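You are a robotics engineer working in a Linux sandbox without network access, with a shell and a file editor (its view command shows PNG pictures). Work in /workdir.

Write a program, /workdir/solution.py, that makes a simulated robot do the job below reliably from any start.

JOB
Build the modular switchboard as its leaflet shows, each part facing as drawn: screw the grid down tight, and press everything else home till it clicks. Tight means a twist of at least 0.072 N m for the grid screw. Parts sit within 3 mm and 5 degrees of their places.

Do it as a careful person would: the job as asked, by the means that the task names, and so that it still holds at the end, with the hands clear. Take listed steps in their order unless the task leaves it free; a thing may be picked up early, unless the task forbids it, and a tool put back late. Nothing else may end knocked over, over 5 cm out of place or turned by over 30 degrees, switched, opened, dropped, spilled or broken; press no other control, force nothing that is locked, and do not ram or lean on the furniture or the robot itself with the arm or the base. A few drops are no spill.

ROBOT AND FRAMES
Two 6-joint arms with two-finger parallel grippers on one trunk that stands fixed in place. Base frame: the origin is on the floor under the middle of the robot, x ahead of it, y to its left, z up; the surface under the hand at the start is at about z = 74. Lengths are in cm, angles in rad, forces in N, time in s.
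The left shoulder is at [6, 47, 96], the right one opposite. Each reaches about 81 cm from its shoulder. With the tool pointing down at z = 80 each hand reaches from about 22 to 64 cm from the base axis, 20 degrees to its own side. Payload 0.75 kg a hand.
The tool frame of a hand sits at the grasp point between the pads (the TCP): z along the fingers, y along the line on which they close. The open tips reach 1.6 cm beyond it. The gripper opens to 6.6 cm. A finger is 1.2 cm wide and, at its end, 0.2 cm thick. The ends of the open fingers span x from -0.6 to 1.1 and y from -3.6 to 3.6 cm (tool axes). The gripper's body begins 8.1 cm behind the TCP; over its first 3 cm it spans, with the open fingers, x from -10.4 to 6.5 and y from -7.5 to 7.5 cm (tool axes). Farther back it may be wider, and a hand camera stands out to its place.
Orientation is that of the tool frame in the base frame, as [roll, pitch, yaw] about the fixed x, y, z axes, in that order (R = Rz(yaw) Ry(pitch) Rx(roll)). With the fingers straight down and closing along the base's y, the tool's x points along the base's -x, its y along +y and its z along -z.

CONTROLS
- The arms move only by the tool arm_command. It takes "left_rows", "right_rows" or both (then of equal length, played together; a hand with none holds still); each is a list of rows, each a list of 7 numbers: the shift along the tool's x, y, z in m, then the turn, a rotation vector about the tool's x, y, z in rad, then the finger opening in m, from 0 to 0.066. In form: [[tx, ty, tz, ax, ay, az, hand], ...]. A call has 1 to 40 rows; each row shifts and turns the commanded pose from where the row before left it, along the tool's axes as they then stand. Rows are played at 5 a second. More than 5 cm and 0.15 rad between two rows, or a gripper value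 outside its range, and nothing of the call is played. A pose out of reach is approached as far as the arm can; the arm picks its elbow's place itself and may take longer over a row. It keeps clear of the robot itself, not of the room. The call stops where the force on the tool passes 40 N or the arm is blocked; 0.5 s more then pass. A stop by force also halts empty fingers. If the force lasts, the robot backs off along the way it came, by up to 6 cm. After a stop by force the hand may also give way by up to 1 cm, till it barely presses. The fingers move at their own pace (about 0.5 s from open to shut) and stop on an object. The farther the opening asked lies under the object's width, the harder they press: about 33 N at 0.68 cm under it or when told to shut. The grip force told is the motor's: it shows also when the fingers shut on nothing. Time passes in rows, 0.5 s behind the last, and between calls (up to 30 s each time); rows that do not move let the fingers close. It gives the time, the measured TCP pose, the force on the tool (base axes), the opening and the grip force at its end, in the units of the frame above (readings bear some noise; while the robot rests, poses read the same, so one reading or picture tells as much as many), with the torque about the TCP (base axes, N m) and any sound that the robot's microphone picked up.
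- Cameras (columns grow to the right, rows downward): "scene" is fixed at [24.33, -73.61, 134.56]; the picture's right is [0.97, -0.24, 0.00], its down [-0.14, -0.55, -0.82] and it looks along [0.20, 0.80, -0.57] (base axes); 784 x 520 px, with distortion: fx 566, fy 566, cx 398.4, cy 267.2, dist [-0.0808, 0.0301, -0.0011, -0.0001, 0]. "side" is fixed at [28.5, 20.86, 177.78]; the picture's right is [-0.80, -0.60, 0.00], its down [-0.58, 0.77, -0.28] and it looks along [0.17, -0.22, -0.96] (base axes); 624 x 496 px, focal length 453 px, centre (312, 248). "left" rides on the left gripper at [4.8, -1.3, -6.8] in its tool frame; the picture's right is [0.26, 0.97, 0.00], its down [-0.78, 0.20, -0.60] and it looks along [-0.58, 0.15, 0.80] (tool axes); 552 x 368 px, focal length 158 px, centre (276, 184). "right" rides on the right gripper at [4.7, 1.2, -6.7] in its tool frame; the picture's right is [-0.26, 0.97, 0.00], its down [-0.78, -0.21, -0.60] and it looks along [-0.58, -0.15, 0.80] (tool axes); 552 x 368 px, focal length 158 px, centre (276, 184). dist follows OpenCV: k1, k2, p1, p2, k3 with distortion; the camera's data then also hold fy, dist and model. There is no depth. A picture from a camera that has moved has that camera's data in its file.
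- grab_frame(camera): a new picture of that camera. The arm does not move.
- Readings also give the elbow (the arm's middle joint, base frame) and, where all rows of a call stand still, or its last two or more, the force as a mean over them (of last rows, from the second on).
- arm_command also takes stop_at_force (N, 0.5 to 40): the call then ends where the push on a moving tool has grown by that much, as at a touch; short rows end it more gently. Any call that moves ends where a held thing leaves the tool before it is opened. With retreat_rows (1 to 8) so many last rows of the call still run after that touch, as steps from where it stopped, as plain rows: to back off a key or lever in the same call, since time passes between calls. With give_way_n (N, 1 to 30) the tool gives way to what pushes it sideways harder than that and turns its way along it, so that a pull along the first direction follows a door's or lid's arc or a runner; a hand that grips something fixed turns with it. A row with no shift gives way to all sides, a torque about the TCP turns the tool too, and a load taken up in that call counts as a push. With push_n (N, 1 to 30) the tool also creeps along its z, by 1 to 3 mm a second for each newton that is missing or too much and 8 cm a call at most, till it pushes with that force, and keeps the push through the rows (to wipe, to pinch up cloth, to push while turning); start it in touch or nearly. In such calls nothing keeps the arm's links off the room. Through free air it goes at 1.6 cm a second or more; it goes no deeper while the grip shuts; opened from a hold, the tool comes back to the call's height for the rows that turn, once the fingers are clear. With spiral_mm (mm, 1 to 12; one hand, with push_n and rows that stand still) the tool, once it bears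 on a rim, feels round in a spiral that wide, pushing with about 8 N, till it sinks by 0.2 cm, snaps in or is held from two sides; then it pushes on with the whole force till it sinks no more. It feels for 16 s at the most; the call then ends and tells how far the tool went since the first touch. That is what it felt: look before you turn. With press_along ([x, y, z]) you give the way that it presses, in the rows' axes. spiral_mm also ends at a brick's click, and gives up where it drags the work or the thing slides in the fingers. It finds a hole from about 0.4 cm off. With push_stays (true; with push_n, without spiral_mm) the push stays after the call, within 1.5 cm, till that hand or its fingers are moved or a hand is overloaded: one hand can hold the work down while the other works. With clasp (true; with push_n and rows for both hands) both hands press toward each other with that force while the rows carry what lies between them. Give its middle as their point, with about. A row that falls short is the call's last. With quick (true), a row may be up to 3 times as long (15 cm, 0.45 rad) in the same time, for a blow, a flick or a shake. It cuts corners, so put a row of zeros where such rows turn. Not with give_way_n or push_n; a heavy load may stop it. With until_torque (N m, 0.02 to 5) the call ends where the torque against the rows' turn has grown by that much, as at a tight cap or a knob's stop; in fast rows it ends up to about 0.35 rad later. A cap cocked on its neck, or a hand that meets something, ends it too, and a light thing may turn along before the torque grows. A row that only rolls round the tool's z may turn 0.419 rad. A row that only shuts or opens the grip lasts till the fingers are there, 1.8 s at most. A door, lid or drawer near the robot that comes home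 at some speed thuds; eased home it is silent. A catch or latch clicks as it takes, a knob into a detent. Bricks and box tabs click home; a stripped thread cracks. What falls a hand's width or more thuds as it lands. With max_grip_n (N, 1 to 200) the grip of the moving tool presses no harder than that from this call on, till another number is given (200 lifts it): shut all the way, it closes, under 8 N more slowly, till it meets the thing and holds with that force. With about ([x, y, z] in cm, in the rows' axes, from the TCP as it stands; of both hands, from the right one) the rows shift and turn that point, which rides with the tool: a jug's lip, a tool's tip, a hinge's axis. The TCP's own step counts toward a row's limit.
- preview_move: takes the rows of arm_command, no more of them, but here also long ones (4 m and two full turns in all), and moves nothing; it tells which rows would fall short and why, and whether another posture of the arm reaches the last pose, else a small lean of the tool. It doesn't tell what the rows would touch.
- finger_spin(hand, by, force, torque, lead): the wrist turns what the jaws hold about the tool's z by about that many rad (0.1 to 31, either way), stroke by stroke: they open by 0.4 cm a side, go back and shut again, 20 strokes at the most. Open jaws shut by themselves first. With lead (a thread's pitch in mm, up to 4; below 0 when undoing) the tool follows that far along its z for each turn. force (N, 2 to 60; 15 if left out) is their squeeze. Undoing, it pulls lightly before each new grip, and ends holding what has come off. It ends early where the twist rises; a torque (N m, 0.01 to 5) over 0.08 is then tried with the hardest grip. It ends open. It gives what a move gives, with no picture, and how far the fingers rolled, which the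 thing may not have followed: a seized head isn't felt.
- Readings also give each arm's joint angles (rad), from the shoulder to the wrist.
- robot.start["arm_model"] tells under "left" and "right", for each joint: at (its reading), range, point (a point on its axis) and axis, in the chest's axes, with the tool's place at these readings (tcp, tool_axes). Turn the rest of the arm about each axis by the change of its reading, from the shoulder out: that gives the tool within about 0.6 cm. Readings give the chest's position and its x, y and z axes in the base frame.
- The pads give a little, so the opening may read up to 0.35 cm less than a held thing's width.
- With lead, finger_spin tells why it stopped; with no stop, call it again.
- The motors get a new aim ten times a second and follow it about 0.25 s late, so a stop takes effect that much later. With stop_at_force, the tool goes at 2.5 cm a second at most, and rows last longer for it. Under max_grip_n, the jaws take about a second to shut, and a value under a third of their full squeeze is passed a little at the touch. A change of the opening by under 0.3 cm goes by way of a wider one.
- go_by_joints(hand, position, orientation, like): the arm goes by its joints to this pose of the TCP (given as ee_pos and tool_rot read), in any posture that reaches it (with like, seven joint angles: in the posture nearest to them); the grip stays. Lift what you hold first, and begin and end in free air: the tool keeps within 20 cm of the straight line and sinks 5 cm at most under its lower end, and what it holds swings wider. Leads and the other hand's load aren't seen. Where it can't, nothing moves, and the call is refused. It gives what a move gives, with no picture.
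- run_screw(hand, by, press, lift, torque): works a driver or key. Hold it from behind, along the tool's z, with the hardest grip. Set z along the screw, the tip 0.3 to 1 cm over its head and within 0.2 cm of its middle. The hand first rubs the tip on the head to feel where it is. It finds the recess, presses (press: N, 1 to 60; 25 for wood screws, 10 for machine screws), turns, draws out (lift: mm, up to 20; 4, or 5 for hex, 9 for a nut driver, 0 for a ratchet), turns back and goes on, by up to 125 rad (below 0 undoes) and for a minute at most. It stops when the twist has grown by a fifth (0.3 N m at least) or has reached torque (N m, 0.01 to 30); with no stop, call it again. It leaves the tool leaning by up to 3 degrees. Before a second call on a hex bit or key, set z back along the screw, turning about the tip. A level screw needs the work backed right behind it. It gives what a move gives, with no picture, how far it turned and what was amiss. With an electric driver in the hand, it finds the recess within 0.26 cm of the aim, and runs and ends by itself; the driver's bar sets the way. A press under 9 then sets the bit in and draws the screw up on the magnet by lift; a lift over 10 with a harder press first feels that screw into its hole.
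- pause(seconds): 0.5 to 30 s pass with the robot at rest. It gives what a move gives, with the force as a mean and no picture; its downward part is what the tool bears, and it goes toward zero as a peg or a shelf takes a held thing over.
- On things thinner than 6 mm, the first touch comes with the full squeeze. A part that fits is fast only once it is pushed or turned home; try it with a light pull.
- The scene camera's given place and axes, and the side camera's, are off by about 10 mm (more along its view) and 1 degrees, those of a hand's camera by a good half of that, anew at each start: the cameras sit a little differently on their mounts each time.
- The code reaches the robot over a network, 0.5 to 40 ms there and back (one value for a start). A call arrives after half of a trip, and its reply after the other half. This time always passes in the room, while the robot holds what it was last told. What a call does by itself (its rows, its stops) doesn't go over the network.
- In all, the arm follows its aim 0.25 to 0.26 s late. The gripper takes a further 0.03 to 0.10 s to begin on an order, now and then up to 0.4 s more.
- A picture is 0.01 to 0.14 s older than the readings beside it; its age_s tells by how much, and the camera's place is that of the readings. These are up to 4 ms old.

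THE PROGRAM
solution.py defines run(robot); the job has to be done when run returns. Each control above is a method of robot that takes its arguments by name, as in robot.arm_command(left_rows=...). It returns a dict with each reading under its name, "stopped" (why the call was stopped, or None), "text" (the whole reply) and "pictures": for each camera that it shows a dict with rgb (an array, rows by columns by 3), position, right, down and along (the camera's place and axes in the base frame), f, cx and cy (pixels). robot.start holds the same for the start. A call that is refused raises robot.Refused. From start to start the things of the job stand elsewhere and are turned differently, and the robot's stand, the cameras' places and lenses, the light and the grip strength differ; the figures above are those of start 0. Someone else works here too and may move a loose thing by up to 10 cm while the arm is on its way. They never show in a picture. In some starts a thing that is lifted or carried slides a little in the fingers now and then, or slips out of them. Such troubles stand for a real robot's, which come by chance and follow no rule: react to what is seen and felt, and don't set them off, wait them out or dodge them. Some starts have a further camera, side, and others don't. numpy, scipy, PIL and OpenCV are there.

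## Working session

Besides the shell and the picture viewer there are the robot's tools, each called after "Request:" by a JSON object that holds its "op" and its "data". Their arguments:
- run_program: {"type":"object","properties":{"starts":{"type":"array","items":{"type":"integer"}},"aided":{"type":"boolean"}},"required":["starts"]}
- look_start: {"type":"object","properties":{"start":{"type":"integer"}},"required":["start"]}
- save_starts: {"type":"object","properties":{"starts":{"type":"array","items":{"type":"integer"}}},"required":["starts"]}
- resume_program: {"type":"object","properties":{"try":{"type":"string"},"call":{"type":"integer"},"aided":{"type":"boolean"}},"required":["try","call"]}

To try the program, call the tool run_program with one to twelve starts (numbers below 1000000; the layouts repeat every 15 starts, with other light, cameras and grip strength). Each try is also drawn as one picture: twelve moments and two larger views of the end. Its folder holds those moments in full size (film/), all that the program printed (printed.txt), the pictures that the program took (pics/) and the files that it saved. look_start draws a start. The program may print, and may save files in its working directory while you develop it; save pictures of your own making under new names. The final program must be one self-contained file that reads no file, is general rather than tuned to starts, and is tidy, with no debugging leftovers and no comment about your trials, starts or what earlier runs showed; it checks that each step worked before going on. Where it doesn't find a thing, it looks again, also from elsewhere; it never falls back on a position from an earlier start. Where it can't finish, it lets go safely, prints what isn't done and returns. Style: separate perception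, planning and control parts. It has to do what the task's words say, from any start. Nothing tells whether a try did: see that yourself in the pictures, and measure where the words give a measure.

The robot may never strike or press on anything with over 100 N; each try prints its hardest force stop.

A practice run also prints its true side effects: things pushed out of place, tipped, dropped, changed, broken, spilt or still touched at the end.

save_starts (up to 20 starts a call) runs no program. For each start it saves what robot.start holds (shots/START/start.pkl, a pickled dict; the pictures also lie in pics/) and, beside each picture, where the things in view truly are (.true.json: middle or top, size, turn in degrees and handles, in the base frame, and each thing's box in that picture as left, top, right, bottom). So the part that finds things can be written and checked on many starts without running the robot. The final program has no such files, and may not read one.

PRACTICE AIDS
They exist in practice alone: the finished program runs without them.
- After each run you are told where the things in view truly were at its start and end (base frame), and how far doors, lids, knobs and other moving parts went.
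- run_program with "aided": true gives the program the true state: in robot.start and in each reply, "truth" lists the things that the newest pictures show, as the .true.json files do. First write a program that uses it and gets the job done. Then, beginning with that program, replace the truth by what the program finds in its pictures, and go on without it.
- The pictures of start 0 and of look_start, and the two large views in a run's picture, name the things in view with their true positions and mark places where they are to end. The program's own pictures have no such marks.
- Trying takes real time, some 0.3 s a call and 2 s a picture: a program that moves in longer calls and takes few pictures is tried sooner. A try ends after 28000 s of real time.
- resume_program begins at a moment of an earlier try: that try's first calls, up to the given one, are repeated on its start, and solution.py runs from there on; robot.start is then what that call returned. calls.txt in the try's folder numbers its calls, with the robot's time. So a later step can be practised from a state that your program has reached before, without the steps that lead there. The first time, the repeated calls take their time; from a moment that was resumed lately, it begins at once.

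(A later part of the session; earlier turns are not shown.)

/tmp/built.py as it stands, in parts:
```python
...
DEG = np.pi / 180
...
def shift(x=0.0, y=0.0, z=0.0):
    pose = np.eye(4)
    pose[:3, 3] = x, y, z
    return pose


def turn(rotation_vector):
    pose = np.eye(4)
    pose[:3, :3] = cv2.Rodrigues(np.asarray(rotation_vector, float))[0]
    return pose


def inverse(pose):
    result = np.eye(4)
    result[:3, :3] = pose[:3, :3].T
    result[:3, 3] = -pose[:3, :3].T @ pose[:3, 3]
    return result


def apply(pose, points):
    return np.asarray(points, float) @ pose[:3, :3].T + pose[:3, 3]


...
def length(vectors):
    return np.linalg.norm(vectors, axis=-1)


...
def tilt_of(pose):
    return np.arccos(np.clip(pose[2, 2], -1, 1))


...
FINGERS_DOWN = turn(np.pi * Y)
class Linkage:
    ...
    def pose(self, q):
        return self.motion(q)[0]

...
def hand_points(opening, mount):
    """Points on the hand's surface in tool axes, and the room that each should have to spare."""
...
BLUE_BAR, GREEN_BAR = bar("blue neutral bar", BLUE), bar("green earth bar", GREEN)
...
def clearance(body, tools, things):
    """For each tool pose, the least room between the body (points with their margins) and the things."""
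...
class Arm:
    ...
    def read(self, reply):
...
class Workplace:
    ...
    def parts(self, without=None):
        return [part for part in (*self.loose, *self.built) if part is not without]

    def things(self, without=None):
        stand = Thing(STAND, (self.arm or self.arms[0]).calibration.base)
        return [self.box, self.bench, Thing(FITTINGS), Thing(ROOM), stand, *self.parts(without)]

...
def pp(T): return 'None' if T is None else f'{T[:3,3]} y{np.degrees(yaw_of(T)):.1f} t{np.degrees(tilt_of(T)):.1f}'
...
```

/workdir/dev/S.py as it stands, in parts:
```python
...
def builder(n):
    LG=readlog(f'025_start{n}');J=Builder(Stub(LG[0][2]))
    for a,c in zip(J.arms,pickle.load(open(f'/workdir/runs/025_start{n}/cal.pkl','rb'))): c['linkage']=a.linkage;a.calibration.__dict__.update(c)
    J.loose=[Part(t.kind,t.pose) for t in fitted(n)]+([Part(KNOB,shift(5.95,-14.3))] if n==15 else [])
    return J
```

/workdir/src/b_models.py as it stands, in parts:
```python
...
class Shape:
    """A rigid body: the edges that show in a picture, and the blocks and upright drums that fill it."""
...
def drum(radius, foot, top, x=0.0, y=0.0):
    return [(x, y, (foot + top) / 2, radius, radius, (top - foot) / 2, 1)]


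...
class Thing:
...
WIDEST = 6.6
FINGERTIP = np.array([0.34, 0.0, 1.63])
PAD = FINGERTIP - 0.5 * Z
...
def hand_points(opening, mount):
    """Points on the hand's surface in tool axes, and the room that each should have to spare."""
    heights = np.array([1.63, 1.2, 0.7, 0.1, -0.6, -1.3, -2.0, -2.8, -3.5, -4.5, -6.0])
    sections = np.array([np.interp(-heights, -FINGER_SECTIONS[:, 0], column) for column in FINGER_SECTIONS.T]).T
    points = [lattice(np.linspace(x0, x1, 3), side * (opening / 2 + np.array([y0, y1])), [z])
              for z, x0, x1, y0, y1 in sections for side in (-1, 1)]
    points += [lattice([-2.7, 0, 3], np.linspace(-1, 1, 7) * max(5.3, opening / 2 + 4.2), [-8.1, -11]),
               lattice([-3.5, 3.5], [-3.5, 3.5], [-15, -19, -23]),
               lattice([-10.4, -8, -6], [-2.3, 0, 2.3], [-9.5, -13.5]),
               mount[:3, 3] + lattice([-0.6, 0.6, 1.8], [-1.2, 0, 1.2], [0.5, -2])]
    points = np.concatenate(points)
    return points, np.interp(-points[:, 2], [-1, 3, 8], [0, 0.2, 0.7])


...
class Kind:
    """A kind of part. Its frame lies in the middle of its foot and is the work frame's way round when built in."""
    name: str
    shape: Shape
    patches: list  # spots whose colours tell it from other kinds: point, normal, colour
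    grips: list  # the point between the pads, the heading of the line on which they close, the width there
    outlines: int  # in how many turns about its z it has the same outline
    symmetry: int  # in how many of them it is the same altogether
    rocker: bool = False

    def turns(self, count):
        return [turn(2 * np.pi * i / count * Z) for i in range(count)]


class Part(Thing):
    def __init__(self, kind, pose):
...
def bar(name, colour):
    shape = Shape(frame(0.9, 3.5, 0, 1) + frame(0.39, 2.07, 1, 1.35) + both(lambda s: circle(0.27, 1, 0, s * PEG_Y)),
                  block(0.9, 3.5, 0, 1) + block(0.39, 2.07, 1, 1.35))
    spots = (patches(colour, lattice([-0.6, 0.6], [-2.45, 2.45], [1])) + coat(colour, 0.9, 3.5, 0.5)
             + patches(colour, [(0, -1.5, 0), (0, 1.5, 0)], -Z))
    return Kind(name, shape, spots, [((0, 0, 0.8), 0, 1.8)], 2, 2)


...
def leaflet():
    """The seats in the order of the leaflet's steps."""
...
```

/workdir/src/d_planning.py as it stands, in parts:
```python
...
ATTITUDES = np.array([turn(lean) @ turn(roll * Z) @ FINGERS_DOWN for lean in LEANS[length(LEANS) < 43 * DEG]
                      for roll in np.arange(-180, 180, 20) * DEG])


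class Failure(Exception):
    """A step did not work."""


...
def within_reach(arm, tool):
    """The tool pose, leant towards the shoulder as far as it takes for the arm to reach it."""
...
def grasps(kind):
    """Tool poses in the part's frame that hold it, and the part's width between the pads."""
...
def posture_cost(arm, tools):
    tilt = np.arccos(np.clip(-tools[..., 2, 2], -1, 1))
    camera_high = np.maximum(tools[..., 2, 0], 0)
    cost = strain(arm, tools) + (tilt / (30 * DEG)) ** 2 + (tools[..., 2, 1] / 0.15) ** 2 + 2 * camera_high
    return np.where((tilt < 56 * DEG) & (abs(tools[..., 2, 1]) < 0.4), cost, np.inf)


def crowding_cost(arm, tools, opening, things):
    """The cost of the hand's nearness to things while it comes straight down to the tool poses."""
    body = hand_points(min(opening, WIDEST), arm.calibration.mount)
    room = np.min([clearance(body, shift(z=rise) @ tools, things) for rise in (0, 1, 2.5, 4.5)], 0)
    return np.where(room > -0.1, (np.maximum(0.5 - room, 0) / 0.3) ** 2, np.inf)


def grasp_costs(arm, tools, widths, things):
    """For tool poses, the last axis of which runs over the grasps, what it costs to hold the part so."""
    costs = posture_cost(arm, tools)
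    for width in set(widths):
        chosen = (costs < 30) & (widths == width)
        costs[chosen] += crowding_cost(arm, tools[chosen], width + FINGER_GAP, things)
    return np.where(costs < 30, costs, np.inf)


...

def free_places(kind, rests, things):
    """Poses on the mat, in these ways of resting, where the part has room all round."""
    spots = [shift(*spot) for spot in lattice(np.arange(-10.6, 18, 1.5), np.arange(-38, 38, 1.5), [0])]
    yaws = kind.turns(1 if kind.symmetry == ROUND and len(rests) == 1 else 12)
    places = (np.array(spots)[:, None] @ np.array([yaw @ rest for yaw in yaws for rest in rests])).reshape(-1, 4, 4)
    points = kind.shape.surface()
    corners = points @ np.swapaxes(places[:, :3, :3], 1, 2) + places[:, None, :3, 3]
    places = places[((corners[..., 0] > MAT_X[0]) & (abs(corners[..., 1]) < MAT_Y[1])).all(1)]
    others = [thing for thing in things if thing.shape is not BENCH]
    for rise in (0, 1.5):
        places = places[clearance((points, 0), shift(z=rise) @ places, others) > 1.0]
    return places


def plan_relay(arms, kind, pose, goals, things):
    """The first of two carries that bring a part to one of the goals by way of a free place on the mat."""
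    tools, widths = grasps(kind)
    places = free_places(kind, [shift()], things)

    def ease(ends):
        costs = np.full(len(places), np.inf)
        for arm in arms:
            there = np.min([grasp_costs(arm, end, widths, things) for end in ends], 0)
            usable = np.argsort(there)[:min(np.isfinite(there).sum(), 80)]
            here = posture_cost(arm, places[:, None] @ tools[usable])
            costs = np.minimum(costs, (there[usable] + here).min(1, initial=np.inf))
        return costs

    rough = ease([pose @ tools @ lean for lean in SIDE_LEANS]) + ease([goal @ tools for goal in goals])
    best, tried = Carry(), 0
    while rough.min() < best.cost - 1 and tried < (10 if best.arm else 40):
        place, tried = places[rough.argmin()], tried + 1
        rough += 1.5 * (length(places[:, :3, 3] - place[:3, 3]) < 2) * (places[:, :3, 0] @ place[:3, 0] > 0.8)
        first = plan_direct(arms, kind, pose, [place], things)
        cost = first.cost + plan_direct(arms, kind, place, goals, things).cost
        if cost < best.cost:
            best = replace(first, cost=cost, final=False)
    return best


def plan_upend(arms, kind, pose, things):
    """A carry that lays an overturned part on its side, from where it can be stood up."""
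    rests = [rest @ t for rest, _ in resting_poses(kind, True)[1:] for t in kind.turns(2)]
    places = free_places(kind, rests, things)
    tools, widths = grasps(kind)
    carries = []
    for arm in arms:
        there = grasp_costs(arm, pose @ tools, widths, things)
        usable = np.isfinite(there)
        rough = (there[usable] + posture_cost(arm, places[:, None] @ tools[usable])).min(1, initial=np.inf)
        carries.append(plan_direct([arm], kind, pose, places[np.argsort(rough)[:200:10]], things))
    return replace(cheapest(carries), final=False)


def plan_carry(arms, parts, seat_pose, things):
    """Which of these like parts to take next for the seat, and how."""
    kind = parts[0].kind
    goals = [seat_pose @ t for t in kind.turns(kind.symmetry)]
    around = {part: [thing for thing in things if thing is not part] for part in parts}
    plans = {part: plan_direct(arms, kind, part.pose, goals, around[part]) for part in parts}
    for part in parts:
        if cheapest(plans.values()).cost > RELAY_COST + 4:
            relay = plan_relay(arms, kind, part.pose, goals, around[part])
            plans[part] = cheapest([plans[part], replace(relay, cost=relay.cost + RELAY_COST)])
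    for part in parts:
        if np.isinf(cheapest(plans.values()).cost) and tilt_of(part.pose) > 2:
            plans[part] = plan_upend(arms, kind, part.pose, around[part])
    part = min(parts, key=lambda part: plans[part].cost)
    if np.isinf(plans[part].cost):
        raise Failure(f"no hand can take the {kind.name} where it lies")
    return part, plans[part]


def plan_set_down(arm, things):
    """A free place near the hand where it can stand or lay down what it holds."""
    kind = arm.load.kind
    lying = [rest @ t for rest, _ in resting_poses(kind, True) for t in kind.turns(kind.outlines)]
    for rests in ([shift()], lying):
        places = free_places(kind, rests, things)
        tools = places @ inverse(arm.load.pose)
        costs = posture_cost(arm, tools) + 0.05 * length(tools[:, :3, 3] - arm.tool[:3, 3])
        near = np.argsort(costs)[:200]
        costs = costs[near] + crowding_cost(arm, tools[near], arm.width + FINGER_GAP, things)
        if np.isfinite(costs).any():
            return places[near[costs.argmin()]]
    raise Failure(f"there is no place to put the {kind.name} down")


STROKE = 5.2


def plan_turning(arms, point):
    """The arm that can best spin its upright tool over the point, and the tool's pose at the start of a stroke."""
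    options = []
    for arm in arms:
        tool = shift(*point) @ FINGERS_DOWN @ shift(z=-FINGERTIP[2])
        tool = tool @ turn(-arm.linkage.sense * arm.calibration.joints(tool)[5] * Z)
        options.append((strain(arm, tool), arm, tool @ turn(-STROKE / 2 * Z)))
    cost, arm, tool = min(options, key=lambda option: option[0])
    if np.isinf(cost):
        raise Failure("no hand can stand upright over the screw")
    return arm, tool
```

```bash
cd /workdir && cat dev/harness.py dev/build.py dev/S.py dev/t4.py dev/x_common.py dev/last.sh dev/calls.py
```

```text
import pickle as _pk, time as _time, traceback as _tb, json as _json, glob as _glob, os as _os
np.set_printoptions(precision=2,suppress=True,linewidth=220)
_LOG=[];_SAY=[None];OPT={}
def say(*a):
    a=[round(float(x),2) if isinstance(x,(float,np.floating)) else x for x in a]
    s=' '.join(' '.join(map(str,a)).replace('[ ','[').split())
    if _SAY[0] is None: print(f'[{len(_LOG)}]',s)
    elif _SAY[0]:
        with open(_SAY[0],'a') as f: print(f'[{len(_LOG)}]',s,file=f)
def pp(T): return 'None' if T is None else f'{T[:3,3]} y{np.degrees(yaw_of(T)):.1f} t{np.degrees(tilt_of(T)):.1f}'
def dd(d): return '<'+' '.join(f'{v*100:.0f}' for v in d[:3])+'|'+' '.join(f'{v:.1f}' for v in np.degrees(d[3:]))+'>'
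def report(arm,tag,goal=None):
    r=arm.reply
    extra=[l.replace('; the commanded pose is now the measured one','')[:130] for l in r['text'].split('\n') if not l.startswith(('left_','right_','chest','clock','truth','stops so')) and 'joints allow' not in l]
    if _SAY[0] and 'torque grew' not in str(extra): say(tag,'w',arm.width,*extra)
class Recorder:
    def __init__(s,robot): s.robot=robot;s.start=robot.start;s.Refused=robot.Refused;s.f=open('log.pkl','wb');_pk.dump(('start',{},dict(robot.start)),s.f);s.truth=robot.start.get('truth');s.last=robot.start;s.moved=0
    def __getattr__(s,name):
        def call(**kw):
            try: r=getattr(s.robot,name)(**kw)
            except s.robot.Refused as e:
                _LOG.append(name);_pk.dump((name,kw,str(e)),s.f);say('REFUSED',name,str(e)[:150]);raise
            q=dict(r)
            if q.get('pictures'): q['pictures']={k:dict(v,rgb=cv2.imencode('.png',np.asarray(v['rgb'],np.uint8))[1]) for k,v in q['pictures'].items()}
            if r.get('truth'): s.truth=r['truth']
            _LOG.append(name);_pk.dump((name,kw,q),s.f);s.f.flush()
            if name!='grab_frame': s.last=r;s.moved=len(_LOG)
            if s.last['clock']>OPT.get('clock',1e9): raise SystemError('time is up')
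            return r
        return call
class _P(_pk.Pickler):
    def persistent_id(s,o):
        if isinstance(o,Recorder): return 'robot'
        if isinstance(o,(Kind,Shape)):
            for k,v in globals().items():
                if v is o: return k
                if isinstance(v,Kind) and v.shape is o: return k+'.shape'
        if isinstance(o,type) and globals().get(o.__name__) is o and o is not Rotation: return o.__name__
    def reducer_override(s,o):
        if type(o) in (Builder,Arm,Linkage,Calibration,Thing,Part,Seat,Fit,Picture): return (object.__new__,(type(o),),o.__dict__)
        return NotImplemented
def load_state(f,robot):
    u=_pk.Unpickler(open(f,'rb'));u.persistent_load=lambda k:robot if k=='robot' else eval(k);return u.load()
def checkpoint(J,seat):
    i=J.seats.index(seat);say('SEAT',i,seat.kind.name,'call',J.robot.moved,'t',J.robot.last['clock'])
    with open(f'state{i}.pkl','wb') as f: _P(f).dump(J)
    if i>=OPT.get('until',99): raise SystemError('until')
def restored(robot):
    if robot.start['clock']>1: return load_state('/workdir/runs/'+OPT['state'],robot)
_run=globals().get('run')
def run(robot):
    _SAY[0]='say.txt';t=_time.time();c=_time.process_time();R=Recorder(robot)
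    try: globals().get('experiment',_run)(R)
    except SystemError as e: say(e)
    except Exception: say(_tb.format_exc());print(_tb.format_exc()[-400:])
    say('END clock',R.last['clock'],'real',_time.time()-t,'cpu',_time.process_time()-c)
import sys,glob,re
def build(extra=None,final=False):
    parts=[open(f).read().rstrip('\n')+'\n' for f in sorted(glob.glob('/workdir/src/[a-z]_*.py'))]
    s='\n\n'.join(parts)
    if final: s=''.join(l.replace('  #final','') for l in s.splitlines(True) if '#dbg' not in l)
    else:
        s=''.join(l for l in s.splitlines(True) if '#final' not in l)
        s+='\n\n'+open('/workdir/dev/harness.py').read()
        for e in extra or []: s+='\n\n'+(f'OPT.update({e})' if '=' in e else open(e).read())
    return s
if __name__=='__main__':
    a=sys.argv[1:]
    s=build(final=True) if a==['final'] else build(a)
    compile(s,'solution.py','exec');open('/workdir/solution.py','w').write(s);print(len(s.splitlines()),'lines')
import sys,pickle,json,glob,time,linecache
sys.path.insert(0,'/workdir')
from dev.build import build
from dev.mont import mont
_src=build();open('/tmp/built.py','w').write(_src)
exec(compile(_src,'/tmp/built.py','exec'))
def readlog(run):
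    f=open(glob.glob(f'/workdir/runs/{run}*/log.pkl')[0] if '_' not in run else f'/workdir/runs/{run}/log.pkl','rb');out=[]
    while True:
        try: n,kw,r=pickle.load(f)
        except EOFError: return out
        if n!='start' and isinstance(r,dict):
            for v in (r.get('pictures') or {}).values(): v['rgb']=cv2.imdecode(v['rgb'],1)
        out.append((n,kw,r))
def overlay(pic,things,others=(),sc=2,fingers=False):
    im=cv2.resize(np.clip(pic.rgb,0,255).astype(np.uint8),None,fx=sc,fy=sc,interpolation=cv2.INTER_CUBIC)
    if fingers: cv2.drawContours(im,cv2.findContours(cv2.resize(pic.fingers.astype(np.uint8),None,fx=sc,fy=sc),cv2.RETR_LIST,1)[0],-1,(255,0,255),1)
    for t in things:
        for u in pic.project(edge_points(pic,t,[o for o in (*things,*others) if o is not t],4)[0]): cv2.circle(im,tuple(np.round(((u+.5)*sc-.5)*16).astype(int)),14,(0,255,255),-1,cv2.LINE_AA,4)
    return im
def P4(p,R):
    T=np.eye(4);T[:3,:3]=R;T[:3,3]=p;return T
exec(open('/workdir/dev/x_common.py').read())
class Stub:
    def __init__(s,st): s.start=st
def replay(run,n=None,cal=None):
    """pictures of a run with the calibration applied; each has .other (tool of the other arm), .truth, .call"""
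    LG=readlog(run);cal=cal or (f'/workdir/runs/{run}/cal.pkl' if n is None else None)
    st=LG[0][2] if n is None else pickle.load(open(f'/workdir/shots/{n}/start.pkl','rb'));A={s:Arm(Stub(st),s,[]) for s in('left','right')};out=[]
    for a,c in zip(A.values(),pickle.load(open(cal or f'/workdir/dev/cal{n}.pkl','rb'))):
        c['linkage']=a.linkage;a.calibration.__dict__.update(c)
    for i,(name,kw,r) in enumerate(LG):
        if isinstance(r,str): continue
        if name!='grab_frame':
            for a in A.values(): a.read(r)
        elif kw['camera'] in A:
            a=A[kw['camera']];a.robot.grab_frame=lambda camera:r
            p=a.picture();p.side=a.side;p.call=i;p.raw=r['pictures'][a.side]['rgb'];p.truth=r.get('truth');p.origin=origin(a);p.other=A['left' if a.side=='right' else 'right'].tool;out.append(p)
    return out
def fitdims(make,dims,groups,reaches=(3,2,2),sig=.15):
    """groups: list of [pictures,pose,cov,others]"""
    from scipy.optimize import least_squares
    keys=list(dims);x0=np.array([dims[k] for k in keys],float);x=x0.copy()
    for reach in reaches:
        O=[];sh=make(**dict(zip(keys,x)))
        for gi,g in enumerate(groups):
            for p in g[0]:
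                t=Thing(sh,g[1]);pts,nr=edge_points(p,t,g[3],3)
                if not len(pts): continue
                px,st=nearest_edges(p,p.project(pts),nr,reach);eye=apply(inverse(g[1]),p.eye)
                E=sh.outline(eye);loc=apply(inverse(g[1]),pts);d=E[:,1]-E[:,0]
                fr=np.clip(((loc[:,None]-E[:,0])*d).sum(-1)/(d*d).sum(-1),0,1);idx=length(loc[:,None]-E[:,0]-fr[...,None]*d).argmin(1)
                m=st>6;O.append((gi,p,eye,idx[m],fr[np.arange(len(idx)),idx][m,None],px[m],nr[m]))
        def res(v):
            sh=make(**dict(zip(keys,v[:len(keys)])));st=v[len(keys):].reshape(-1,6);o=[(v[:len(keys)]-x0)/sig*.3]
            for gi,p,eye,idx,fr,px,nr in O:
                E=sh.outline(eye);o.append(((p.project(apply(nudged(groups[gi][1],st[gi]),E[idx,0]*(1-fr)+E[idx,1]*fr))-px)*nr).sum(1))
            return np.concatenate(o+[s/np.sqrt(np.diag(g[2])) for s,g in zip(st,groups)])
        s=least_squares(res,np.r_[x,np.zeros(6*len(groups))],loss='cauchy',f_scale=.4,max_nfev=8);x=s.x[:len(keys)]
        for g,st in zip(groups,s.x[len(keys):].reshape(-1,6)): g[1]=nudged(g[1],st)
    print({k:round(float(v),2) for k,v in zip(keys,x)},np.median(abs(s.fun)).round(2))
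    return make(**dict(zip(keys,x)))
def zoom(pic,things,centre,half=45,sc=4,others=(),gamma=1):
    u=pic.project(np.array(centre,float));M=np.array([[sc,0,(half-u[0])*sc],[0,sc,(half-u[1])*sc]])
    im=cv2.warpAffine(getattr(pic,'raw',None) if hasattr(pic,'raw') else np.clip(pic.rgb,0,255).astype(np.uint8),M,(int(2*half*sc),int(2*half*sc)),flags=cv2.INTER_CUBIC)
    if gamma!=1: im=(255*(im/255.)**gamma).astype(np.uint8)
    for t in things:
        for v in pic.project(edge_points(pic,t,[o for o in (*things,*others) if o is not t],3)[0]): cv2.circle(im,tuple(np.round((M@[*v,1])*16).astype(int)),14,(0,255,255),-1,cv2.LINE_AA,4)
    return im
def set5(ks=range(6)):
    out=[]
    for d in pickle.load(open('/workdir/dev/set5.pkl','rb')):
        if d['k'] in ks:
            raw=cv2.imdecode(d['png'],1);p=Picture(dict(rgb=raw,f=157.9,cx=276,cy=184),None,d['w'],d['mount'],d['camera']);p.raw=raw;p.k=d['k'];p.truth=d['truth'];p.origin=d['origin'];out.append(p)
    return out
def all_true(n):
    seen=[]
    for f in sorted(glob.glob(f'/workdir/shots/{n}/pics/*.true.json')):
        for t in json.load(open(f))['things']:
            if not any(s['name']==t['name'] and length(np.subtract(s['centre'],t['centre']))<.5 for s in seen): seen.append(t)
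    return seen
def views_of(P,kind,far=18):
    V=[]
    for p in P:
        if not p.truth: continue
        parts=true_parts(p.truth,p.origin)
        for t in parts:
            if t.kind is kind and t.tilt<3:
                e=apply(inverse(t.pose),p.eye)-[0,0,kind.shape.high[2]];c=apply(t.pose,kind.shape.surface())
                if length(e)<far and p.shows(c).all() and not p.blocked(c,[o for o in parts if o is not t]).mean()>.1: V.append((length(e),p,t,e,[o for o in parts if o is not t]))
    return sorted(V,key=lambda v:v[0])
def survey(n):
    D,seen,o=pickle.load(open(f'/workdir/dev/set{n}.pkl','rb'));out=[]
    for d in D:
        raw=cv2.imdecode(d['png'],1);p=Picture(dict(rgb=raw,f=d['f'],cx=276,cy=184),d['joints'],d['w'],d['mount'],d['camera']);p.raw=raw;p.truth=seen;p.origin=o;p.side=d['side'];p.call=d['call'];p.n=n
        if p.eye[2]<37: out.append(p)
    return out,true_parts(seen,o)
SETS=(15,17,18,21,22,26,27,40)
def closeup(pic,centre,half=3.2,n=200,things=(),others=(),up=Z,gamma=1):
    a=unit(np.array(centre,float)-pic.eye);r=unit(np.cross(a,up+[1e-3,0,0]));d=np.cross(a,r);D=length(centre-pic.eye)
    g=lattice(*[np.linspace(-half,half,n)]*2);px=pic.project(centre+g[:,:1]*d+g[:,1:]*r).reshape(n,n,2).astype(np.float32)
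    im=cv2.remap(pic.raw if hasattr(pic,'raw') else np.clip(pic.rgb,0,255).astype(np.uint8),px,None,cv2.INTER_CUBIC)
    if gamma!=1: im=(255*(im/255.)**gamma).astype(np.uint8)
    for t in things:
        q=edge_points(pic,t,[o for o in (*things,*others) if o is not t],2)[0]-pic.eye
        for v in (np.c_[q@r,q@d]/(q@a)[:,None]*D/half+1)*(n-1)/2: cv2.circle(im,tuple(np.round(v*16).astype(int)),10,(0,255,255),-1,cv2.LINE_AA,4)
    return im
def sheet(ims,cols,name='v/a.png'):
    ims=list(ims)+[0*ims[0]]*(-len(ims)%cols)
    cv2.imwrite('/workdir/'+name,np.vstack([np.hstack(ims[i:i+cols]) for i in range(0,len(ims),cols)])[...,::-1])
def label(im,s):
    im=np.ascontiguousarray(im);cv2.putText(im,str(s),(2,11),0,.38,(0,0,0),3,cv2.LINE_AA);cv2.putText(im,str(s),(2,11),0,.38,(255,255,0),1,cv2.LINE_AA);return im
def fitted(n):
    out=[]
    for name,pose in pickle.load(open('/workdir/dev/fitted.pkl','rb'))[n]:
        k=kind_of(name);t=Thing(k.shape,pose);t.kind=k;t.name=name;out.append(t)
    return out
def all_views(kind,far=20,sets=SETS,cache={}):
    V=[]
    for n in sets:
        if n not in cache: cache[n]=survey(n)[0]
        parts=fitted(n)
        for t in parts:
            if t.kind is kind:
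                o=[x for x in parts if x is not t]+[Thing(BOX)];c=apply(t.pose,kind.shape.surface());c=c[c[:,2]>c[:,2].max()-.2]
                for p in cache[n]:
                    e=apply(inverse(t.pose),p.eye)-[0,0,kind.shape.high[2]]
                    if length(e)<far and p.shows(c).all() and not p.blocked(c,o).mean()>.1: V.append((length(e),p,t,e,o))
    return sorted(V,key=lambda v:v[0])
def mosaic(P,z,xs=(-16,22),ys=(-43,42),c=.1):
    a,b=np.arange(xs[1],xs[0],-c),np.arange(ys[1],ys[0],-c);g=lattice(a,b,[z]).reshape(len(a),len(b),3);S=0;W=1e-30
    for p in P:
        w=p.shows(g)*((p.eye[2]-z)/length(g-p.eye))**30/length(g-p.eye)**4;S=S+w[...,None]*p.colours(p.project(g));W=W+w
    im=np.ascontiguousarray(np.clip(S/W[...,None],0,255).astype(np.uint8))
    for x in range(-15,25,5):
        for y in range(-40,45,5): cv2.drawMarker(im,(int((ys[1]-y)/c),int((xs[1]-x)/c)),(0,255,255),0,5)
    return im
def builder(n):
    LG=readlog(f'025_start{n}');J=Builder(Stub(LG[0][2]))
    for a,c in zip(J.arms,pickle.load(open(f'/workdir/runs/025_start{n}/cal.pkl','rb'))): c['linkage']=a.linkage;a.calibration.__dict__.update(c)
    J.loose=[Part(t.kind,t.pose) for t in fitted(n)]+([Part(KNOB,shift(5.95,-14.3))] if n==15 else [])
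    return J
from dev.S import *
# plan whole job offline for surveyed layouts
for n in map(int,sys.argv[1:]):
    LG=readlog(f'025_start{n}');J=Builder(Stub(LG[0][2]))
    for a,c in zip(J.arms,pickle.load(open(f'runs/025_start{n}/cal.pkl','rb'))): c['linkage']=a.linkage;a.calibration.__dict__.update(c)
    J.loose=[Part(t.kind,t.pose) for t in fitted(n)]+([Part(KNOB,shift(5.95,-14.3))] if n==15 else [])
    print(n,end=': ')
    for seat in J.seats:
        print(seat.kind.name.split()[-1][:4],end=' ');t0=time.time()
        for _ in range(3):
            try: part,c=plan_carry(J.arms,[p for p in J.loose if p.kind is seat.kind],shift(z=seat.release)@seat.pose,J.things())
            except Failure as e: print('FAIL',end=' ');part=[p for p in J.loose if p.kind is seat.kind][0];break
            print(f'{c.arm.side[0]}{c.cost:.0f}/{np.degrees(tilt_of(c.goal@inverse(c.held)@FINGERS_DOWN)):.0f}°'+('' if c.final else f'@{c.goal[0,3]:.0f},{c.goal[1,3]:.0f}'),end=' ')
            part.pose=c.goal
            if c.final: break
        J.loose.remove(part);part.pose=seat.pose;J.built.append(part);seat.part=part
        if seat.kind is SCREW: a,T=plan_turning(J.arms,[*seat.pose[:2,3],4.65]);print('turn',a.side[0],f'{strain(a,T):.0f}',end=' ')
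        print(f'{time.time()-t0:.0f}s',end=', ')
    print()
BOXES={0:(50.2,2),8:(50.2,2),1:(40.2,2),2:(40.2,7),4:(40.2,7),5:(40.2,7),9:(40.2,7),13:(40.2,7),3:(45.2,2),14:(45.2,2),6:(40.2,-3),10:(40.2,-3),7:(40.2,17),11:(45.2,17),12:(40.2,12)}
def origin(arm):
    o=arm.calibration.values[12:15];return np.array([round((o[0]-.2)/5)*5+.2,round((o[1]-2)/5)*5+2,75.2])
def tell(J,name,arm,cam=None):
    if cam: J.robot.grab_frame(camera=cam)
    for t in J.robot.truth:
        if name in t['name']: say('   truth',t['name'],np.array(t['centre'])-origin(arm),'foot/top',np.array(t['foot_top_z'])-75.2,'yaw',t['yaw']+90,'tilt',t['tilt'])
def kind_of(n):
    for key,k in (('module grid',GRID),('blue neutral',BLUE_BAR),('green earth',GREEN_BAR),('grid screw',SCREW),('amber',AMBER),('rocker',ROCKER),('regulator knob',KNOB),('fan',FAN),('red power',RED),('socket module',SOCKET),('blank',BLANK),('bell',BELL),('cover',COVER)):
        if key in n: return k
def true_parts(T,o):
    out=[]
    for t in T:
        k=kind_of(t['name'])
        if k: p=Thing(k.shape,shift(*(np.r_[t['centre'][:2],t['foot_top_z'][0]]-o))@turn((t['yaw']+90)*DEG*Z));p.kind=k;p.tilt=t['tilt'];p.name=t['name'];out.append(p)
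    return out
d=$(ls -d /workdir/runs/* | tail -1); echo $d; grep -v -E "${1:- look }" $d/say.txt | cut -c1-${2:-330}
from dev.S import *
LG=readlog(sys.argv[1])
for rg in sys.argv[2:]:
    a,b=map(int,rg.split('-'))
    for i in range(a,b+1):
        n,kw,r=LG[i]
        if n=='grab_frame': continue
        s=kw.get('hand') or ('left' if 'left_rows' in kw else 'right');rows=np.array(kw.get(s+'_rows',[[0]*7]))
        print(i,len(rows),rows[:,:3].sum(0)*100,{k:v for k,v in kw.items() if 'rows' not in k},r[s+'_ee_pos'],np.delete(r[s+'_joint angles'],2),r[s+'_contact_force'],r[s+'_width'],[l for l in r['text'].split('\n') if not l.startswith(('left_','right_','chest','clock','truth','stops so')) and 'joints allow' not in l])
```

```bash
cd /workdir && python3 - <<'EOF'
import re
p='src/d_planning.py';s=open(p).read()
a=s.index('def grasp_costs');b=s.index('def free_places')
s=s[:a]+'''def grasp_costs(arm, tools, openings, things):
    """What it costs to have the hand at each of the tool poses, with the fingers that far open."""
    costs = posture_cost(arm, tools)
    for opening in set(openings):
        chosen = (costs < 30) & (openings == opening)
        costs[chosen] += crowding_cost(arm, tools[chosen], opening, things)
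    return np.where((costs < 30) & (openings < WIDEST), costs, np.inf)


def askew(tools, widths, skew):
    """The grasps turned about the upright through their pads, and the openings that they then need."""
    pads = tools[:, :3, :3] @ PAD + tools[:, :3, 3]
    turned = turn(skew * Z) @ tools
    turned[:, :3, 3] += pads - apply(turn(skew * Z), pads)
    return turned, (widths + 2.3 * abs(np.sin(skew))) / np.cos(skew) + FINGER_GAP


@dataclass
class Carry:
    """One way to take a part and to put it somewhere else."""
    cost: float = np.inf
    arm: object = None
    take: np.ndarray = None  # the tool in the part's frame as the fingers close
    opening: float = 0.0
    held: np.ndarray = None  # the part in the tool's frame once they have closed
    width: float = 0.0
    goal: np.ndarray = None
    final: bool = True  # whether the goal is the part's seat, and not a place to change the grasp


def cheapest(carries):
    return min(carries, key=lambda carry: carry.cost, default=Carry())


def plan_direct(arms, kind, pose, goals, things, gap=FINGER_GAP, skews=(0,)):
    """The best way to move a part to one of the goals in a single grasp, which opens by the gap there."""
    tools, widths = grasps(kind)
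    carries = []
    for arm, skew in itertools.product(arms, skews):
        takes, openings = askew(pose @ tools, widths, skew)
        costs = grasp_costs(arm, takes, openings, things) + SKEW_COST * abs(skew)
        usable = np.flatnonzero(np.isfinite(costs))
        for goal in goals if len(usable) else ():
            total = costs[usable] + 1.5 * grasp_costs(arm, goal @ tools[usable], widths[usable] + gap, things)
            i = usable[total.argmin()]
            carries.append(Carry(total.min(), arm, inverse(pose) @ takes[i], openings[i], inverse(tools[i]), widths[i], goal))
    return cheapest(carries)


'''+s[b:]
a=s.index('def plan_relay');b=s.index('def plan_upend')
s=s[:a]+'''def plan_relay(arms, kind, pose, goals, things, skews):
    """The first of two carries that bring a part to one of the goals by way of a free place on the mat."""
    tools, widths = grasps(kind)
    places = free_places(kind, [shift()], things)

    def ease(ends):
        costs = np.full(len(places), np.inf)
        for arm in arms:
            there = np.min([grasp_costs(arm, *end, things) for end in ends], 0)
            usable = np.argsort(there)[:min(np.isfinite(there).sum(), 80)]
            here = posture_cost(arm, places[:, None] @ tools[usable])
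            costs = np.minimum(costs, (there[usable] + here).min(1, initial=np.inf))
        return costs

    rough = (ease([askew(pose @ tools, widths, skew) for skew in skews])
             + ease([(goal @ tools, widths + SEAT_GAP) for goal in goals]))
    best, tried = Carry(), 0
    while rough.min() < best.cost - 1 and tried < (10 if best.arm else 40):
        place, tried = places[rough.argmin()], tried + 1
        rough += 1.5 * (length(places[:, :3, 3] - place[:3, 3]) < 2) * (places[:, :3, 0] @ place[:3, 0] > 0.8)
        first = plan_direct(arms, kind, pose, [place], things, skews=skews)
        cost = first.cost + plan_direct(arms, kind, place, goals, things, SEAT_GAP).cost
        if cost < best.cost:
            best = replace(first, cost=cost, final=False)
    return replace(best, cost=best.cost + RELAY_COST)


'''+s[b:]
s=s.replace("there = grasp_costs(arm, pose @ tools, widths, things)","there = grasp_costs(arm, pose @ tools, widths + FINGER_GAP, things)")
s=s.replace('''    plans = {part: plan_direct(arms, kind, part.pose, goals, around[part]) for part in parts}
    for part in parts:
        if cheapest(plans.values()).cost > RELAY_COST + 4:
            relay = plan_relay(arms, kind, part.pose, goals, around[part])
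            plans[part] = cheapest([plans[part], replace(relay, cost=relay.cost + RELAY_COST)])
''','''    plans = {part: plan_direct(arms, kind, part.pose, goals, around[part], SEAT_GAP) for part in parts}
    for (good_enough, skews), part in itertools.product(((RELAY_COST + 4, [0]), (30, SKEWS)), parts):
        if cheapest(plans.values()).cost > good_enough:
            plans[part] = cheapest([plans[part], plan_relay(arms, kind, part.pose, goals, around[part], skews)])
''')
s=s.replace('''STROKE = 5.2


''','')
s=s.replace('''        tool = shift(*point) @ FINGERS_DOWN @ shift(z=-FINGERTIP[2])
        tool = tool @''','''        tool = within_reach(arm, shift(*point) @ FINGERS_DOWN @ shift(z=-FINGERTIP[2]))
        tool = shift(*point - apply(tool, FINGERTIP * Z)) @ tool
        tool = tool @''')
s=s.replace('''for roll in np.arange(-180, 180, 20) * DEG])
''','''for roll in np.arange(-180, 180, 20) * DEG])
FINGER_GAP, SEAT_GAP = 1.1, 0.6  # how much wider than a part the fingers open: on the bench, and in the box
SKEWS = np.array([-30, -15, 15, 30]) * DEG  # closing fingers turn a part that lies this much askew to them
RELAY_COST, SKEW_COST = 5, 12
STROKE = 5.2  # how far the wrist turns a screw in one go
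''')
open(p,'w').write(s)
p='src/b_models.py';s=open(p).read()
s=s.replace("spots, [((0, 0, 0.8), 0, 1.8)], 2, 2)","spots, [((0, y, 0.8), 0, 1.8) for y in (0, -1.5, 1.5)], 2, 2)")
open(p,'w').write(s)
EOF
(python3 -m dev.t4 15 26 22 17 > /tmp/a.txt 2>&1 &  python3 -m dev.t4 18 21 27 40 > /tmp/b.txt 2>&1; wait); cat /tmp/a.txt /tmp/b.txt
```

```text
15: bar FAIL 2s, bar r10/18° 4s, grid l2/27° 0s, scre r3/9° turn l 1 3s, scre l5/27° turn l 1 1s, indi r10/0°@-11,-8 l5/27° 5s, swit r11/0°@-11,-8 l6/36° 12s, swit r11/0°@-11,-8 l6/36° 8s, swit r9/45° 0s, regu r6/36° 0s, swit r8/45° 0s, sock r5/36° 0s, blan r3/27° 0s, swit r7/0°@-11,-32 r2/18° 3s, push r2/18° 0s, plat l10/36° 7s, knob r3/27° 0s, 
26: bar FAIL 3s, bar FAIL 3s, grid l0/0° 0s, scre l1/0° turn l 0 2s, scre l8/36° turn l 0 0s, indi r8/27°@-11,-22 l1/9° 4s, swit l0/0° 0s, swit l4/27° 0s, swit r5/0°@-11,-17 l0/0° 3s, regu r6/9°@-9,-16 l1/0° 4s, swit l0/0° 0s, sock r7/18°@-9,-16 l1/0° 3s, blan l9/27°@-11,24 l0/0° 5s, swit r6/18°@-11,-14 l0/0° 3s, push r7/45° 0s, plat l5/0° 0s, knob l7/27° 0s, 
22: bar r12/27°@-6,-17 l1/0° 6s, bar r18/36°@-6,-17 l1/0° 8s, grid l0/0° 0s, scre l1/0° turn l 0 2s, scre r6/9°@-8,-18 l1/0° turn l 0 8s, indi l2/18° 0s, swit l0/0° 1s, swit l0/0° 0s, swit r5/0°@-11,-17 l0/0° 3s, regu r9/45° 0s, swit l3/27° 0s, sock r5/0°@-9,-17 l0/0° 4s, blan r6/9°@-11,-17 l0/0° 3s, swit r5/36° 0s, push r6/27° 0s, plat l5/0° 0s, knob r6/36° 0s, 
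17: bar r16/0°@-9,-17 l9/18° 12s, bar r7/18° 0s, grid l0/0° 0s, scre r2/0° turn r 0 2s, scre r9/27°@-11,-6 l2/0° turn l 0 6s, indi l0/0° 0s, swit l5/18° 0s, swit r6/36° 0s, swit r4/27° 0s, regu r4/18° 0s, swit r5/36° 0s, sock r3/27° 0s, blan r3/18° 0s, swit r2/9° 0s, push l2/0° 0s, plat l5/0° 0s, knob r2/18° 1s, 
18: bar r23/18°@-11,-12 r10/18° 19s, bar FAIL 3s, grid l1/9° 0s, scre r1/0° turn r 0 3s, scre r9/36° turn l 0 0s, indi l8/45° 0s, swit r7/45° 0s, swit r5/36° 0s, swit r4/27° 0s, regu r3/18° 0s, swit r5/27° 0s, sock r3/27° 0s, blan r2/18° 0s, swit r7/18°@-11,-36 r1/9° 3s, push r1/0° 0s, plat l9/36° 7s, knob r2/18° 1s, 
21: bar r4/0° 0s, bar r18/27°@-5,-35 r1/0° 12s, grid l1/18° 0s, scre r1/0° turn r 0 3s, scre r5/18° turn l 0 0s, indi r3/18° 0s, swit r2/18° 1s, swit r1/9° 1s, swit r1/9° 0s, regu r0/0° 0s, swit r1/9° 0s, sock r0/0° 0s, blan r0/0° 0s, swit r0/0° 0s, push r0/0° 0s, plat l9/36° 7s, knob r0/0° 2s, 
27: bar r12/9°@-6,-16 l4/0° 7s, bar r21/27°@-6,-16 l4/0° 9s, grid l0/0° 0s, scre r3/9° turn l 0 2s, scre r6/0°@-11,-10 l1/0° turn l 0 8s, indi r5/0°@-11,-10 l0/0° 3s, swit l0/0° 1s, swit l5/27° 0s, swit r7/45° 0s, regu r5/36° 0s, swit l7/36° 0s, sock l7/36° 0s, blan l0/0° 0s, swit r3/27° 0s, push r5/0°@-11,-11 l0/0° 4s, plat l5/0° 0s, knob r3/27° 0s, 
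40: bar r1/0° 0s, bar r16/18°@-11,-35 r1/0° 12s, grid l1/18° 0s, scre r1/0° turn r 0 3s, scre r4/18° turn l 0 0s, indi r3/18° 0s, swit r2/18° 1s, swit r1/9° 0s, swit r1/9° 0s, regu r0/0° 0s, swit r1/9° 0s, sock r0/0° 0s, blan r0/0° 0s, swit r0/0° 0s, push r5/0°@-11,-36 r0/0° 3s, plat l9/36° 7s, knob r0/0° 1s, 
```

```bash
cd /workdir && cat > dev/t5.py <<'EOF'
from dev.S import *
for n,kind,si in ((15,BLUE_BAR,0),(26,BLUE_BAR,0),(26,GREEN_BAR,1),(18,GREEN_BAR,1)):
    J=builder(n);part=[p for p in J.loose if p.kind is kind][0];things=J.things(part)
    print(n,kind.name,pp(part.pose),[(p.kind.name[-5:],p.pose[:2,3].round(1)) for p in J.loose if p is not part and length(p.pose[:2,3]-part.pose[:2,3])<8])
    tools,widths=grasps(kind)
    for arm in J.arms:
        for skew in (0,-15,-30,-45,15,30,45):
            T,o=askew(part.pose@tools,widths,skew*DEG);pc=posture_cost(arm,T);ok=np.isfinite(pc)
            if ok.any():
                body=hand_points(o[0],arm.calibration.mount);room=np.min([clearance(body,shift(z=r)@T[ok],things) for r in (0,1,2.5,4.5)],0)
                i=room.argmax();who=[(round(float(clearance(body,T[ok][i],[t])),2),getattr(getattr(t,'kind',0),'name',k)) for k,t in enumerate(things)]
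                print('  take',arm.side,skew,ok.sum(),'pc',pc.min().round(1),'best',grasp_costs(arm,T,o,things).min().round(1),'room',room.max().round(2),pc[ok][i].round(1),sorted(who,key=lambda w:w[0])[:2])
        seat=J.seats[si];g=shift(z=seat.release)@seat.pose
        print('  goal',arm.side,grasp_costs(arm,g@tools,widths+SEAT_GAP,things).min().round(1))
EOF
python3 -m dev.t5
```

```text
15 blue neutral bar [ 13.29 -26.44   0.1 ] y-170.0 t0.0 [('ocket', array([  6.6, -28.5]))]
  goal left inf
  take right -15 29 pc 2.2 best 4.9 room 0.27 6.5 [(0.27, 1), (0.27, 'socket')]
  take right -30 31 pc 1.0 best 2.3 room 0.27 1.7 [(0.27, 1), (0.45, 2)]
  take right -45 35 pc 0.7 best inf room -0.12 4.3 [(-0.12, 2), (0.33, 1)]
  take right 30 4 pc 4.4 best 9.3 room -0.1 5.3 [(-0.1, 'socket'), (0.23, 1)]
  take right 45 30 pc 1.2 best 4.0 room 0.06 1.9 [(0.06, 'socket'), (0.27, 1)]
  goal right inf
26 blue neutral bar [ 12.07 -20.51   0.05] y0.1 t0.0 [('h bar', array([ 17.1, -20.5])), ('cator', array([  5.9, -21.9])), ('blank', array([ 12.2, -13.7])), (' knob', array([  5.3, -17. ]))]
  take left 30 5 pc 2.7 best inf room -0.98 4.4 [(-0.98, 1), (-0.73, 'amber indicator')]
  take left 45 3 pc 2.5 best inf room -0.63 4.6 [(-0.63, 0), (-0.53, 'cream blank')]
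  goal left 0.1
  take right -15 16 pc 2.3 best inf room -0.22 2.3 [(-0.22, 'socket'), (-0.05, 'amber indicator')]
  take right -30 20 pc 1.6 best inf room -0.37 4.0 [(-0.37, 'amber indicator'), (0.19, 1)]
  take right -45 7 pc 1.5 best 4.0 room 0.19 2.9 [(0.19, 1), (0.53, 'amber indicator')]
  goal right inf
26 green earth bar [ 17.09 -20.51   0.1 ] y0.1 t0.0 [('l bar', array([ 12.1, -20.5]))]
  goal left 0.1
  take right -30 6 pc 3.5 best inf room -0.68 3.5 [(-0.62, 1), (-0.5, 'socket')]
  take right -45 6 pc 2.6 best inf room -0.9 5.4 [(-0.9, 'socket'), (-0.56, 'fan regulator')]
  goal right inf
18 green earth bar [ 17.11 -20.52   0.1 ] y0.2 t0.1 [('witch', array([ 12.1, -20.7]))]
  goal left 0.4
  take right 0 3 pc 4.0 best inf room -0.82 4.0 [(-0.82, 3), (0.21, 1)]
  take right -15 27 pc 1.3 best inf room -0.13 2.1 [(-0.13, 'white rocker switch'), (0.08, 3)]
  take right -30 30 pc 0.9 best inf room -0.36 1.1 [(-0.36, 'white rocker switch'), (-0.07, 3)]
  take right -45 25 pc 0.8 best inf room -0.19 1.8 [(-0.19, 'white rocker switch'), (0.01, 3)]
  goal right 1.3
```

```bash
cd /workdir && cat > dev/t5.py <<'EOF'
from dev.S import *
J=builder(15);kind=BLUE_BAR;things=J.things();seat=J.seats[0];g=shift(z=seat.release)@seat.pose
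for arm in J.arms:
  for h in (0.8,1.0):
    for y in (0,1.5,-1.5,2.5,-2.5):
        for half in (0,np.pi):
            o=[]
            for pitch in range(-54,55,3):
                T=g@shift(0,y,h)@turn((half+np.pi/2)*Z)@turn(pitch*DEG*Y)@FINGERS_DOWN@shift(*-PAD)
                pc=posture_cost(arm,T[None])[0]
                if np.isfinite(pc):
                    room=min(clearance(hand_points(2.3,arm.calibration.mount),shift(z=r)@T,things) for r in (0,1,2.5,4.5))
                    if room>-.35: o.append((pitch,round(pc,1),round(float(room),2)))
            if o: print(arm.side,h,y,round(half),[tuple(map(float,x)) for x in o])
EOF
python3 -m dev.t5
```

```text
left 0.8 0 0 [(27.0, 5.7, -0.27), (30.0, 3.9, -0.27)]
left 0.8 0 3 [(-30.0, 3.9, -0.27)]
left 0.8 1.5 0 [(21.0, 7.3, -0.21), (24.0, 4.0, -0.27), (27.0, 3.1, -0.27), (30.0, 2.9, -0.27)]
left 0.8 1.5 3 [(-33.0, 1.9, -0.27), (-30.0, 2.2, -0.27), (-27.0, 2.8, -0.27), (-24.0, 4.7, -0.09)]
left 0.8 2.5 0 [(18.0, 7.1, -0.01), (21.0, 3.7, -0.21), (24.0, 2.8, -0.27), (27.0, 2.6, -0.27), (30.0, 2.5, -0.27)]
left 0.8 2.5 3 [(-36.0, 1.7, -0.27), (-33.0, 1.7, -0.27), (-30.0, 1.7, -0.27), (-27.0, 1.9, -0.27), (-24.0, 2.6, -0.09), (-21.0, 4.6, 0.07)]
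left 1.0 0 0 [(27.0, 5.6, -0.27), (30.0, 3.9, -0.27), (33.0, 3.5, -0.32)]
left 1.0 0 3 [(-30.0, 3.8, -0.26)]
left 1.0 1.5 0 [(21.0, 7.2, -0.01), (24.0, 4.0, -0.21), (27.0, 3.1, -0.27), (30.0, 2.9, -0.27), (33.0, 2.9, -0.32)]
left 1.0 1.5 3 [(-33.0, 1.9, -0.27), (-30.0, 2.2, -0.26), (-27.0, 2.8, -0.07), (-24.0, 4.7, 0.11)]
left 1.0 -1.5 0 [(33.0, 5.5, -0.32)]
left 1.0 -1.5 3 [(-36.0, 3.8, -0.27)]
left 1.0 2.5 0 [(18.0, 7.0, 0.19), (21.0, 3.7, -0.01), (24.0, 2.8, -0.21), (27.0, 2.6, -0.27), (30.0, 2.5, -0.27), (33.0, 2.6, -0.32)]
left 1.0 2.5 3 [(-39.0, 1.9, -0.3), (-36.0, 1.7, -0.27), (-33.0, 1.7, -0.27), (-30.0, 1.7, -0.26), (-27.0, 1.9, -0.07), (-24.0, 2.6, 0.11), (-21.0, 4.5, 0.27)]
right 1.0 -2.5 0 [(-33.0, 5.7, -0.27)]
right 1.0 -2.5 3 [(33.0, 5.0, -0.32)]
```

```bash
cd /workdir && python3 - <<'EOF'
p='src/b_models.py';s=open(p).read()
s=s.replace("[-1, 3, 8], [0, 0.2, 0.7])","[-1, 4.5, 8], [0, 0.08, 0.7])")
open(p,'w').write(s)
p='src/d_planning.py';s=open(p).read()
s=s.replace("FINGER_GAP, SEAT_GAP = 1.1, 0.6","FINGER_GAP, SEAT_GAP = 0.9, 0.5")
a=s.index('def plan_carry');b=s.index('def plan_set_down')
s=s[:a]+'''def plan_towards(arms, parts, seat_pose, things):
    """Of these like parts the one that is the easiest to bring to the seat, and its next carry."""
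    kind = parts[0].kind
    goals = [seat_pose @ t for t in kind.turns(kind.symmetry)]
    around = {part: [thing for thing in things if thing is not part] for part in parts}
    plans = {part: plan_direct(arms, kind, part.pose, goals, around[part], SEAT_GAP) for part in parts}
    for (good_enough, skews), part in itertools.product(((RELAY_COST + 4, [0]), (30, SKEWS)), parts):
        if cheapest(plans.values()).cost > good_enough:
            plans[part] = cheapest([plans[part], plan_relay(arms, kind, part.pose, goals, around[part], skews)])
    for part in parts:
        if np.isinf(cheapest(plans.values()).cost) and tilt_of(part.pose) > 2:
            plans[part] = plan_upend(arms, kind, part.pose, around[part])
    return min(plans.items(), key=lambda plan: plan[1].cost)


def plan_carry(arms, parts, seat_pose, things, loose):
    """The next part to take, and its carry: one of these like parts, or a loose one that is in the hand's way."""
    part, carry = plan_towards(arms, parts, seat_pose, things)
    if np.isfinite(carry.cost):
        return part, carry
    movable = [other for other in loose if other not in parts and not other.kind.plate]
    part, carry = plan_towards(arms, parts, seat_pose, [thing for thing in things if thing not in movable])
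    if np.isfinite(carry.cost):
        tool, hand = part.pose @ carry.take, hand_points(carry.opening, carry.arm.calibration.mount)
        kept_free = Thing(Shape(solids=drum(6, -12, 2)), tool)
        rooms = {other: clearance(hand, tool, [other]) for other in movable}
        for other in sorted((other for other in movable if rooms[other] < 0.3), key=rooms.get):
            goals = [seat.pose for seat in leaflet() if seat.kind is other.kind]
            around = [thing for thing in things if thing is not other]
            carry = plan_relay(arms, other.kind, other.pose, goals, around, [0], [kept_free])
            if np.isfinite(carry.cost):
                return other, carry
    raise Failure(f"no hand can take the {part.kind.name} where it lies")


'''+s[b:]
s=s.replace("def plan_relay(arms, kind, pose, goals, things, skews):","def plan_relay(arms, kind, pose, goals, things, skews, kept_free=()):")
s=s.replace("places = free_places(kind, [shift()], things)\n\n    def ease","places = free_places(kind, [shift()], [*things, *kept_free])\n\n    def ease")
open(p,'w').write(s)
p='src/b_models.py';s=open(p).read()
s=s.replace('''    rocker: bool = False

    def turns''','''    rocker: bool = False

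    @property
    def plate(self):
        return self.shape.radius > 8

    def turns''')
open(p,'w').write(s)
p='dev/t4.py';s=open(p).read()
s=s.replace("J.things())","J.things(),J.loose)").replace("range(3)","range(6)").replace("            print(f'{c.arm","            print(('' if part.kind is seat.kind else '['+part.kind.name[-5:]+']')+f'{c.arm").replace("for seat in J.seats:","for seat in J.seats[:int(_os.environ.get('N',99))]:").replace("# plan","import os as _os\n# plan")
open(p,'w').write(s)
EOF
(N=2 python3 -m dev.t4 15 26 22 17 > /tmp/a.txt 2>&1 &  N=2 python3 -m dev.t4 18 21 27 40 > /tmp/b.txt 2>&1; wait); cat /tmp/a.txt /tmp/b.txt
```

```text
15: bar FAIL 34s, bar r9/18° 5s, 
26: bar [ocket]r7/18°@-9,-22 r36/36°@-2,-28 r11/0°@-9,-29 l5/18° 32s, bar [lator]r8/18°@-2,-17 FAIL 46s, 
22: bar r12/27°@-6,-17 l1/0° 7s, bar r17/27°@-6,-17 l1/0° 9s, 
17: bar r14/0°@-9,-17 l7/18° 6s, bar r4/18° 0s, 
18: bar l7/9° 0s, bar r19/27°@-5,-29 r3/9° 8s, 
21: bar r3/0° 0s, bar r5/18° 0s, 
27: bar r11/9°@-6,-16 l3/0° 6s, bar r17/27°@-6,-16 l3/0° 9s, 
40: bar r1/0° 0s, bar r5/18° 0s, 
```

```bash
cd /workdir && cat > dev/t5.py <<'EOF'
from dev.S import *
J=builder(15);kind=BLUE_BAR;part=[p for p in J.loose if p.kind is kind][0];things=J.things(part);seat=J.seats[0];g=shift(z=seat.release)@seat.pose
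tools,widths=grasps(kind)
for arm in J.arms:
    c=grasp_costs(arm,g@tools,widths+SEAT_GAP,things);print(arm.side,np.flatnonzero(np.isfinite(c)),c[np.isfinite(c)])
L,R=J.arms
c=grasp_costs(L,g@tools,widths+SEAT_GAP,things);u=np.flatnonzero(np.isfinite(c))
places=free_places(kind,[shift()],things);print(len(places))
t0=time.time()
cl=np.min([grasp_costs(L,places@tools[i],np.full(len(places),2.7),things) for i in u],0);ok=np.isfinite(cl);print(ok.sum(),time.time()-t0)
P=places[ok];cr=np.array([posture_cost(R,p@tools).min() for p in P]);print(np.isfinite(cr).sum())
for p,a,b in list(zip(P[np.isfinite(cr)],cl[ok][np.isfinite(cr)],cr[np.isfinite(cr)]))[::3]: print(pp(p),round(a,1),round(b,1),grasp_costs(R,p@tools,widths+.9,things).min().round(1))
print(sorted({(round(p[0,3]),round(p[1,3])) for p in P}))
J=builder(26);print([(p.kind.name[-5:],p.pose[:2,3].round(1)) for p in J.loose if p.pose[1,3]<0])
EOF
python3 -m dev.t5
```

```text
left [ 23 183 217] [9.54 6.93 6.6 ]
right [] []
240
4 0.1107935905456543
2
[-10.6  10.    0. ] y0.0 t0.0 3.2 1.8 inf
[(-11, 10), (-11, 12), (-8, 14), (-6, 14)]
[('l bar', array([ 12.1, -20.5])), ('h bar', array([ 17.1, -20.5])), ('screw', array([-13.7, -34.9])), ('screw', array([-13.9, -16.4])), ('cator', array([  5.9, -21.9])), ('witch', array([ -7.7, -17. ])), ('witch', array([ -4.3, -34.5])), ('witch', array([ 15.8, -37.9])), ('lator', array([  8.1, -35. ])), ('witch', array([-11.8,  -8.3])), ('ocket', array([  8. , -27.5])), ('blank', array([ 12.2, -13.7])), ('witch', array([ -0.6, -22.3])), (' push', array([-10.1, -36.6])), (' knob', array([  5.3, -17. ]))]
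```

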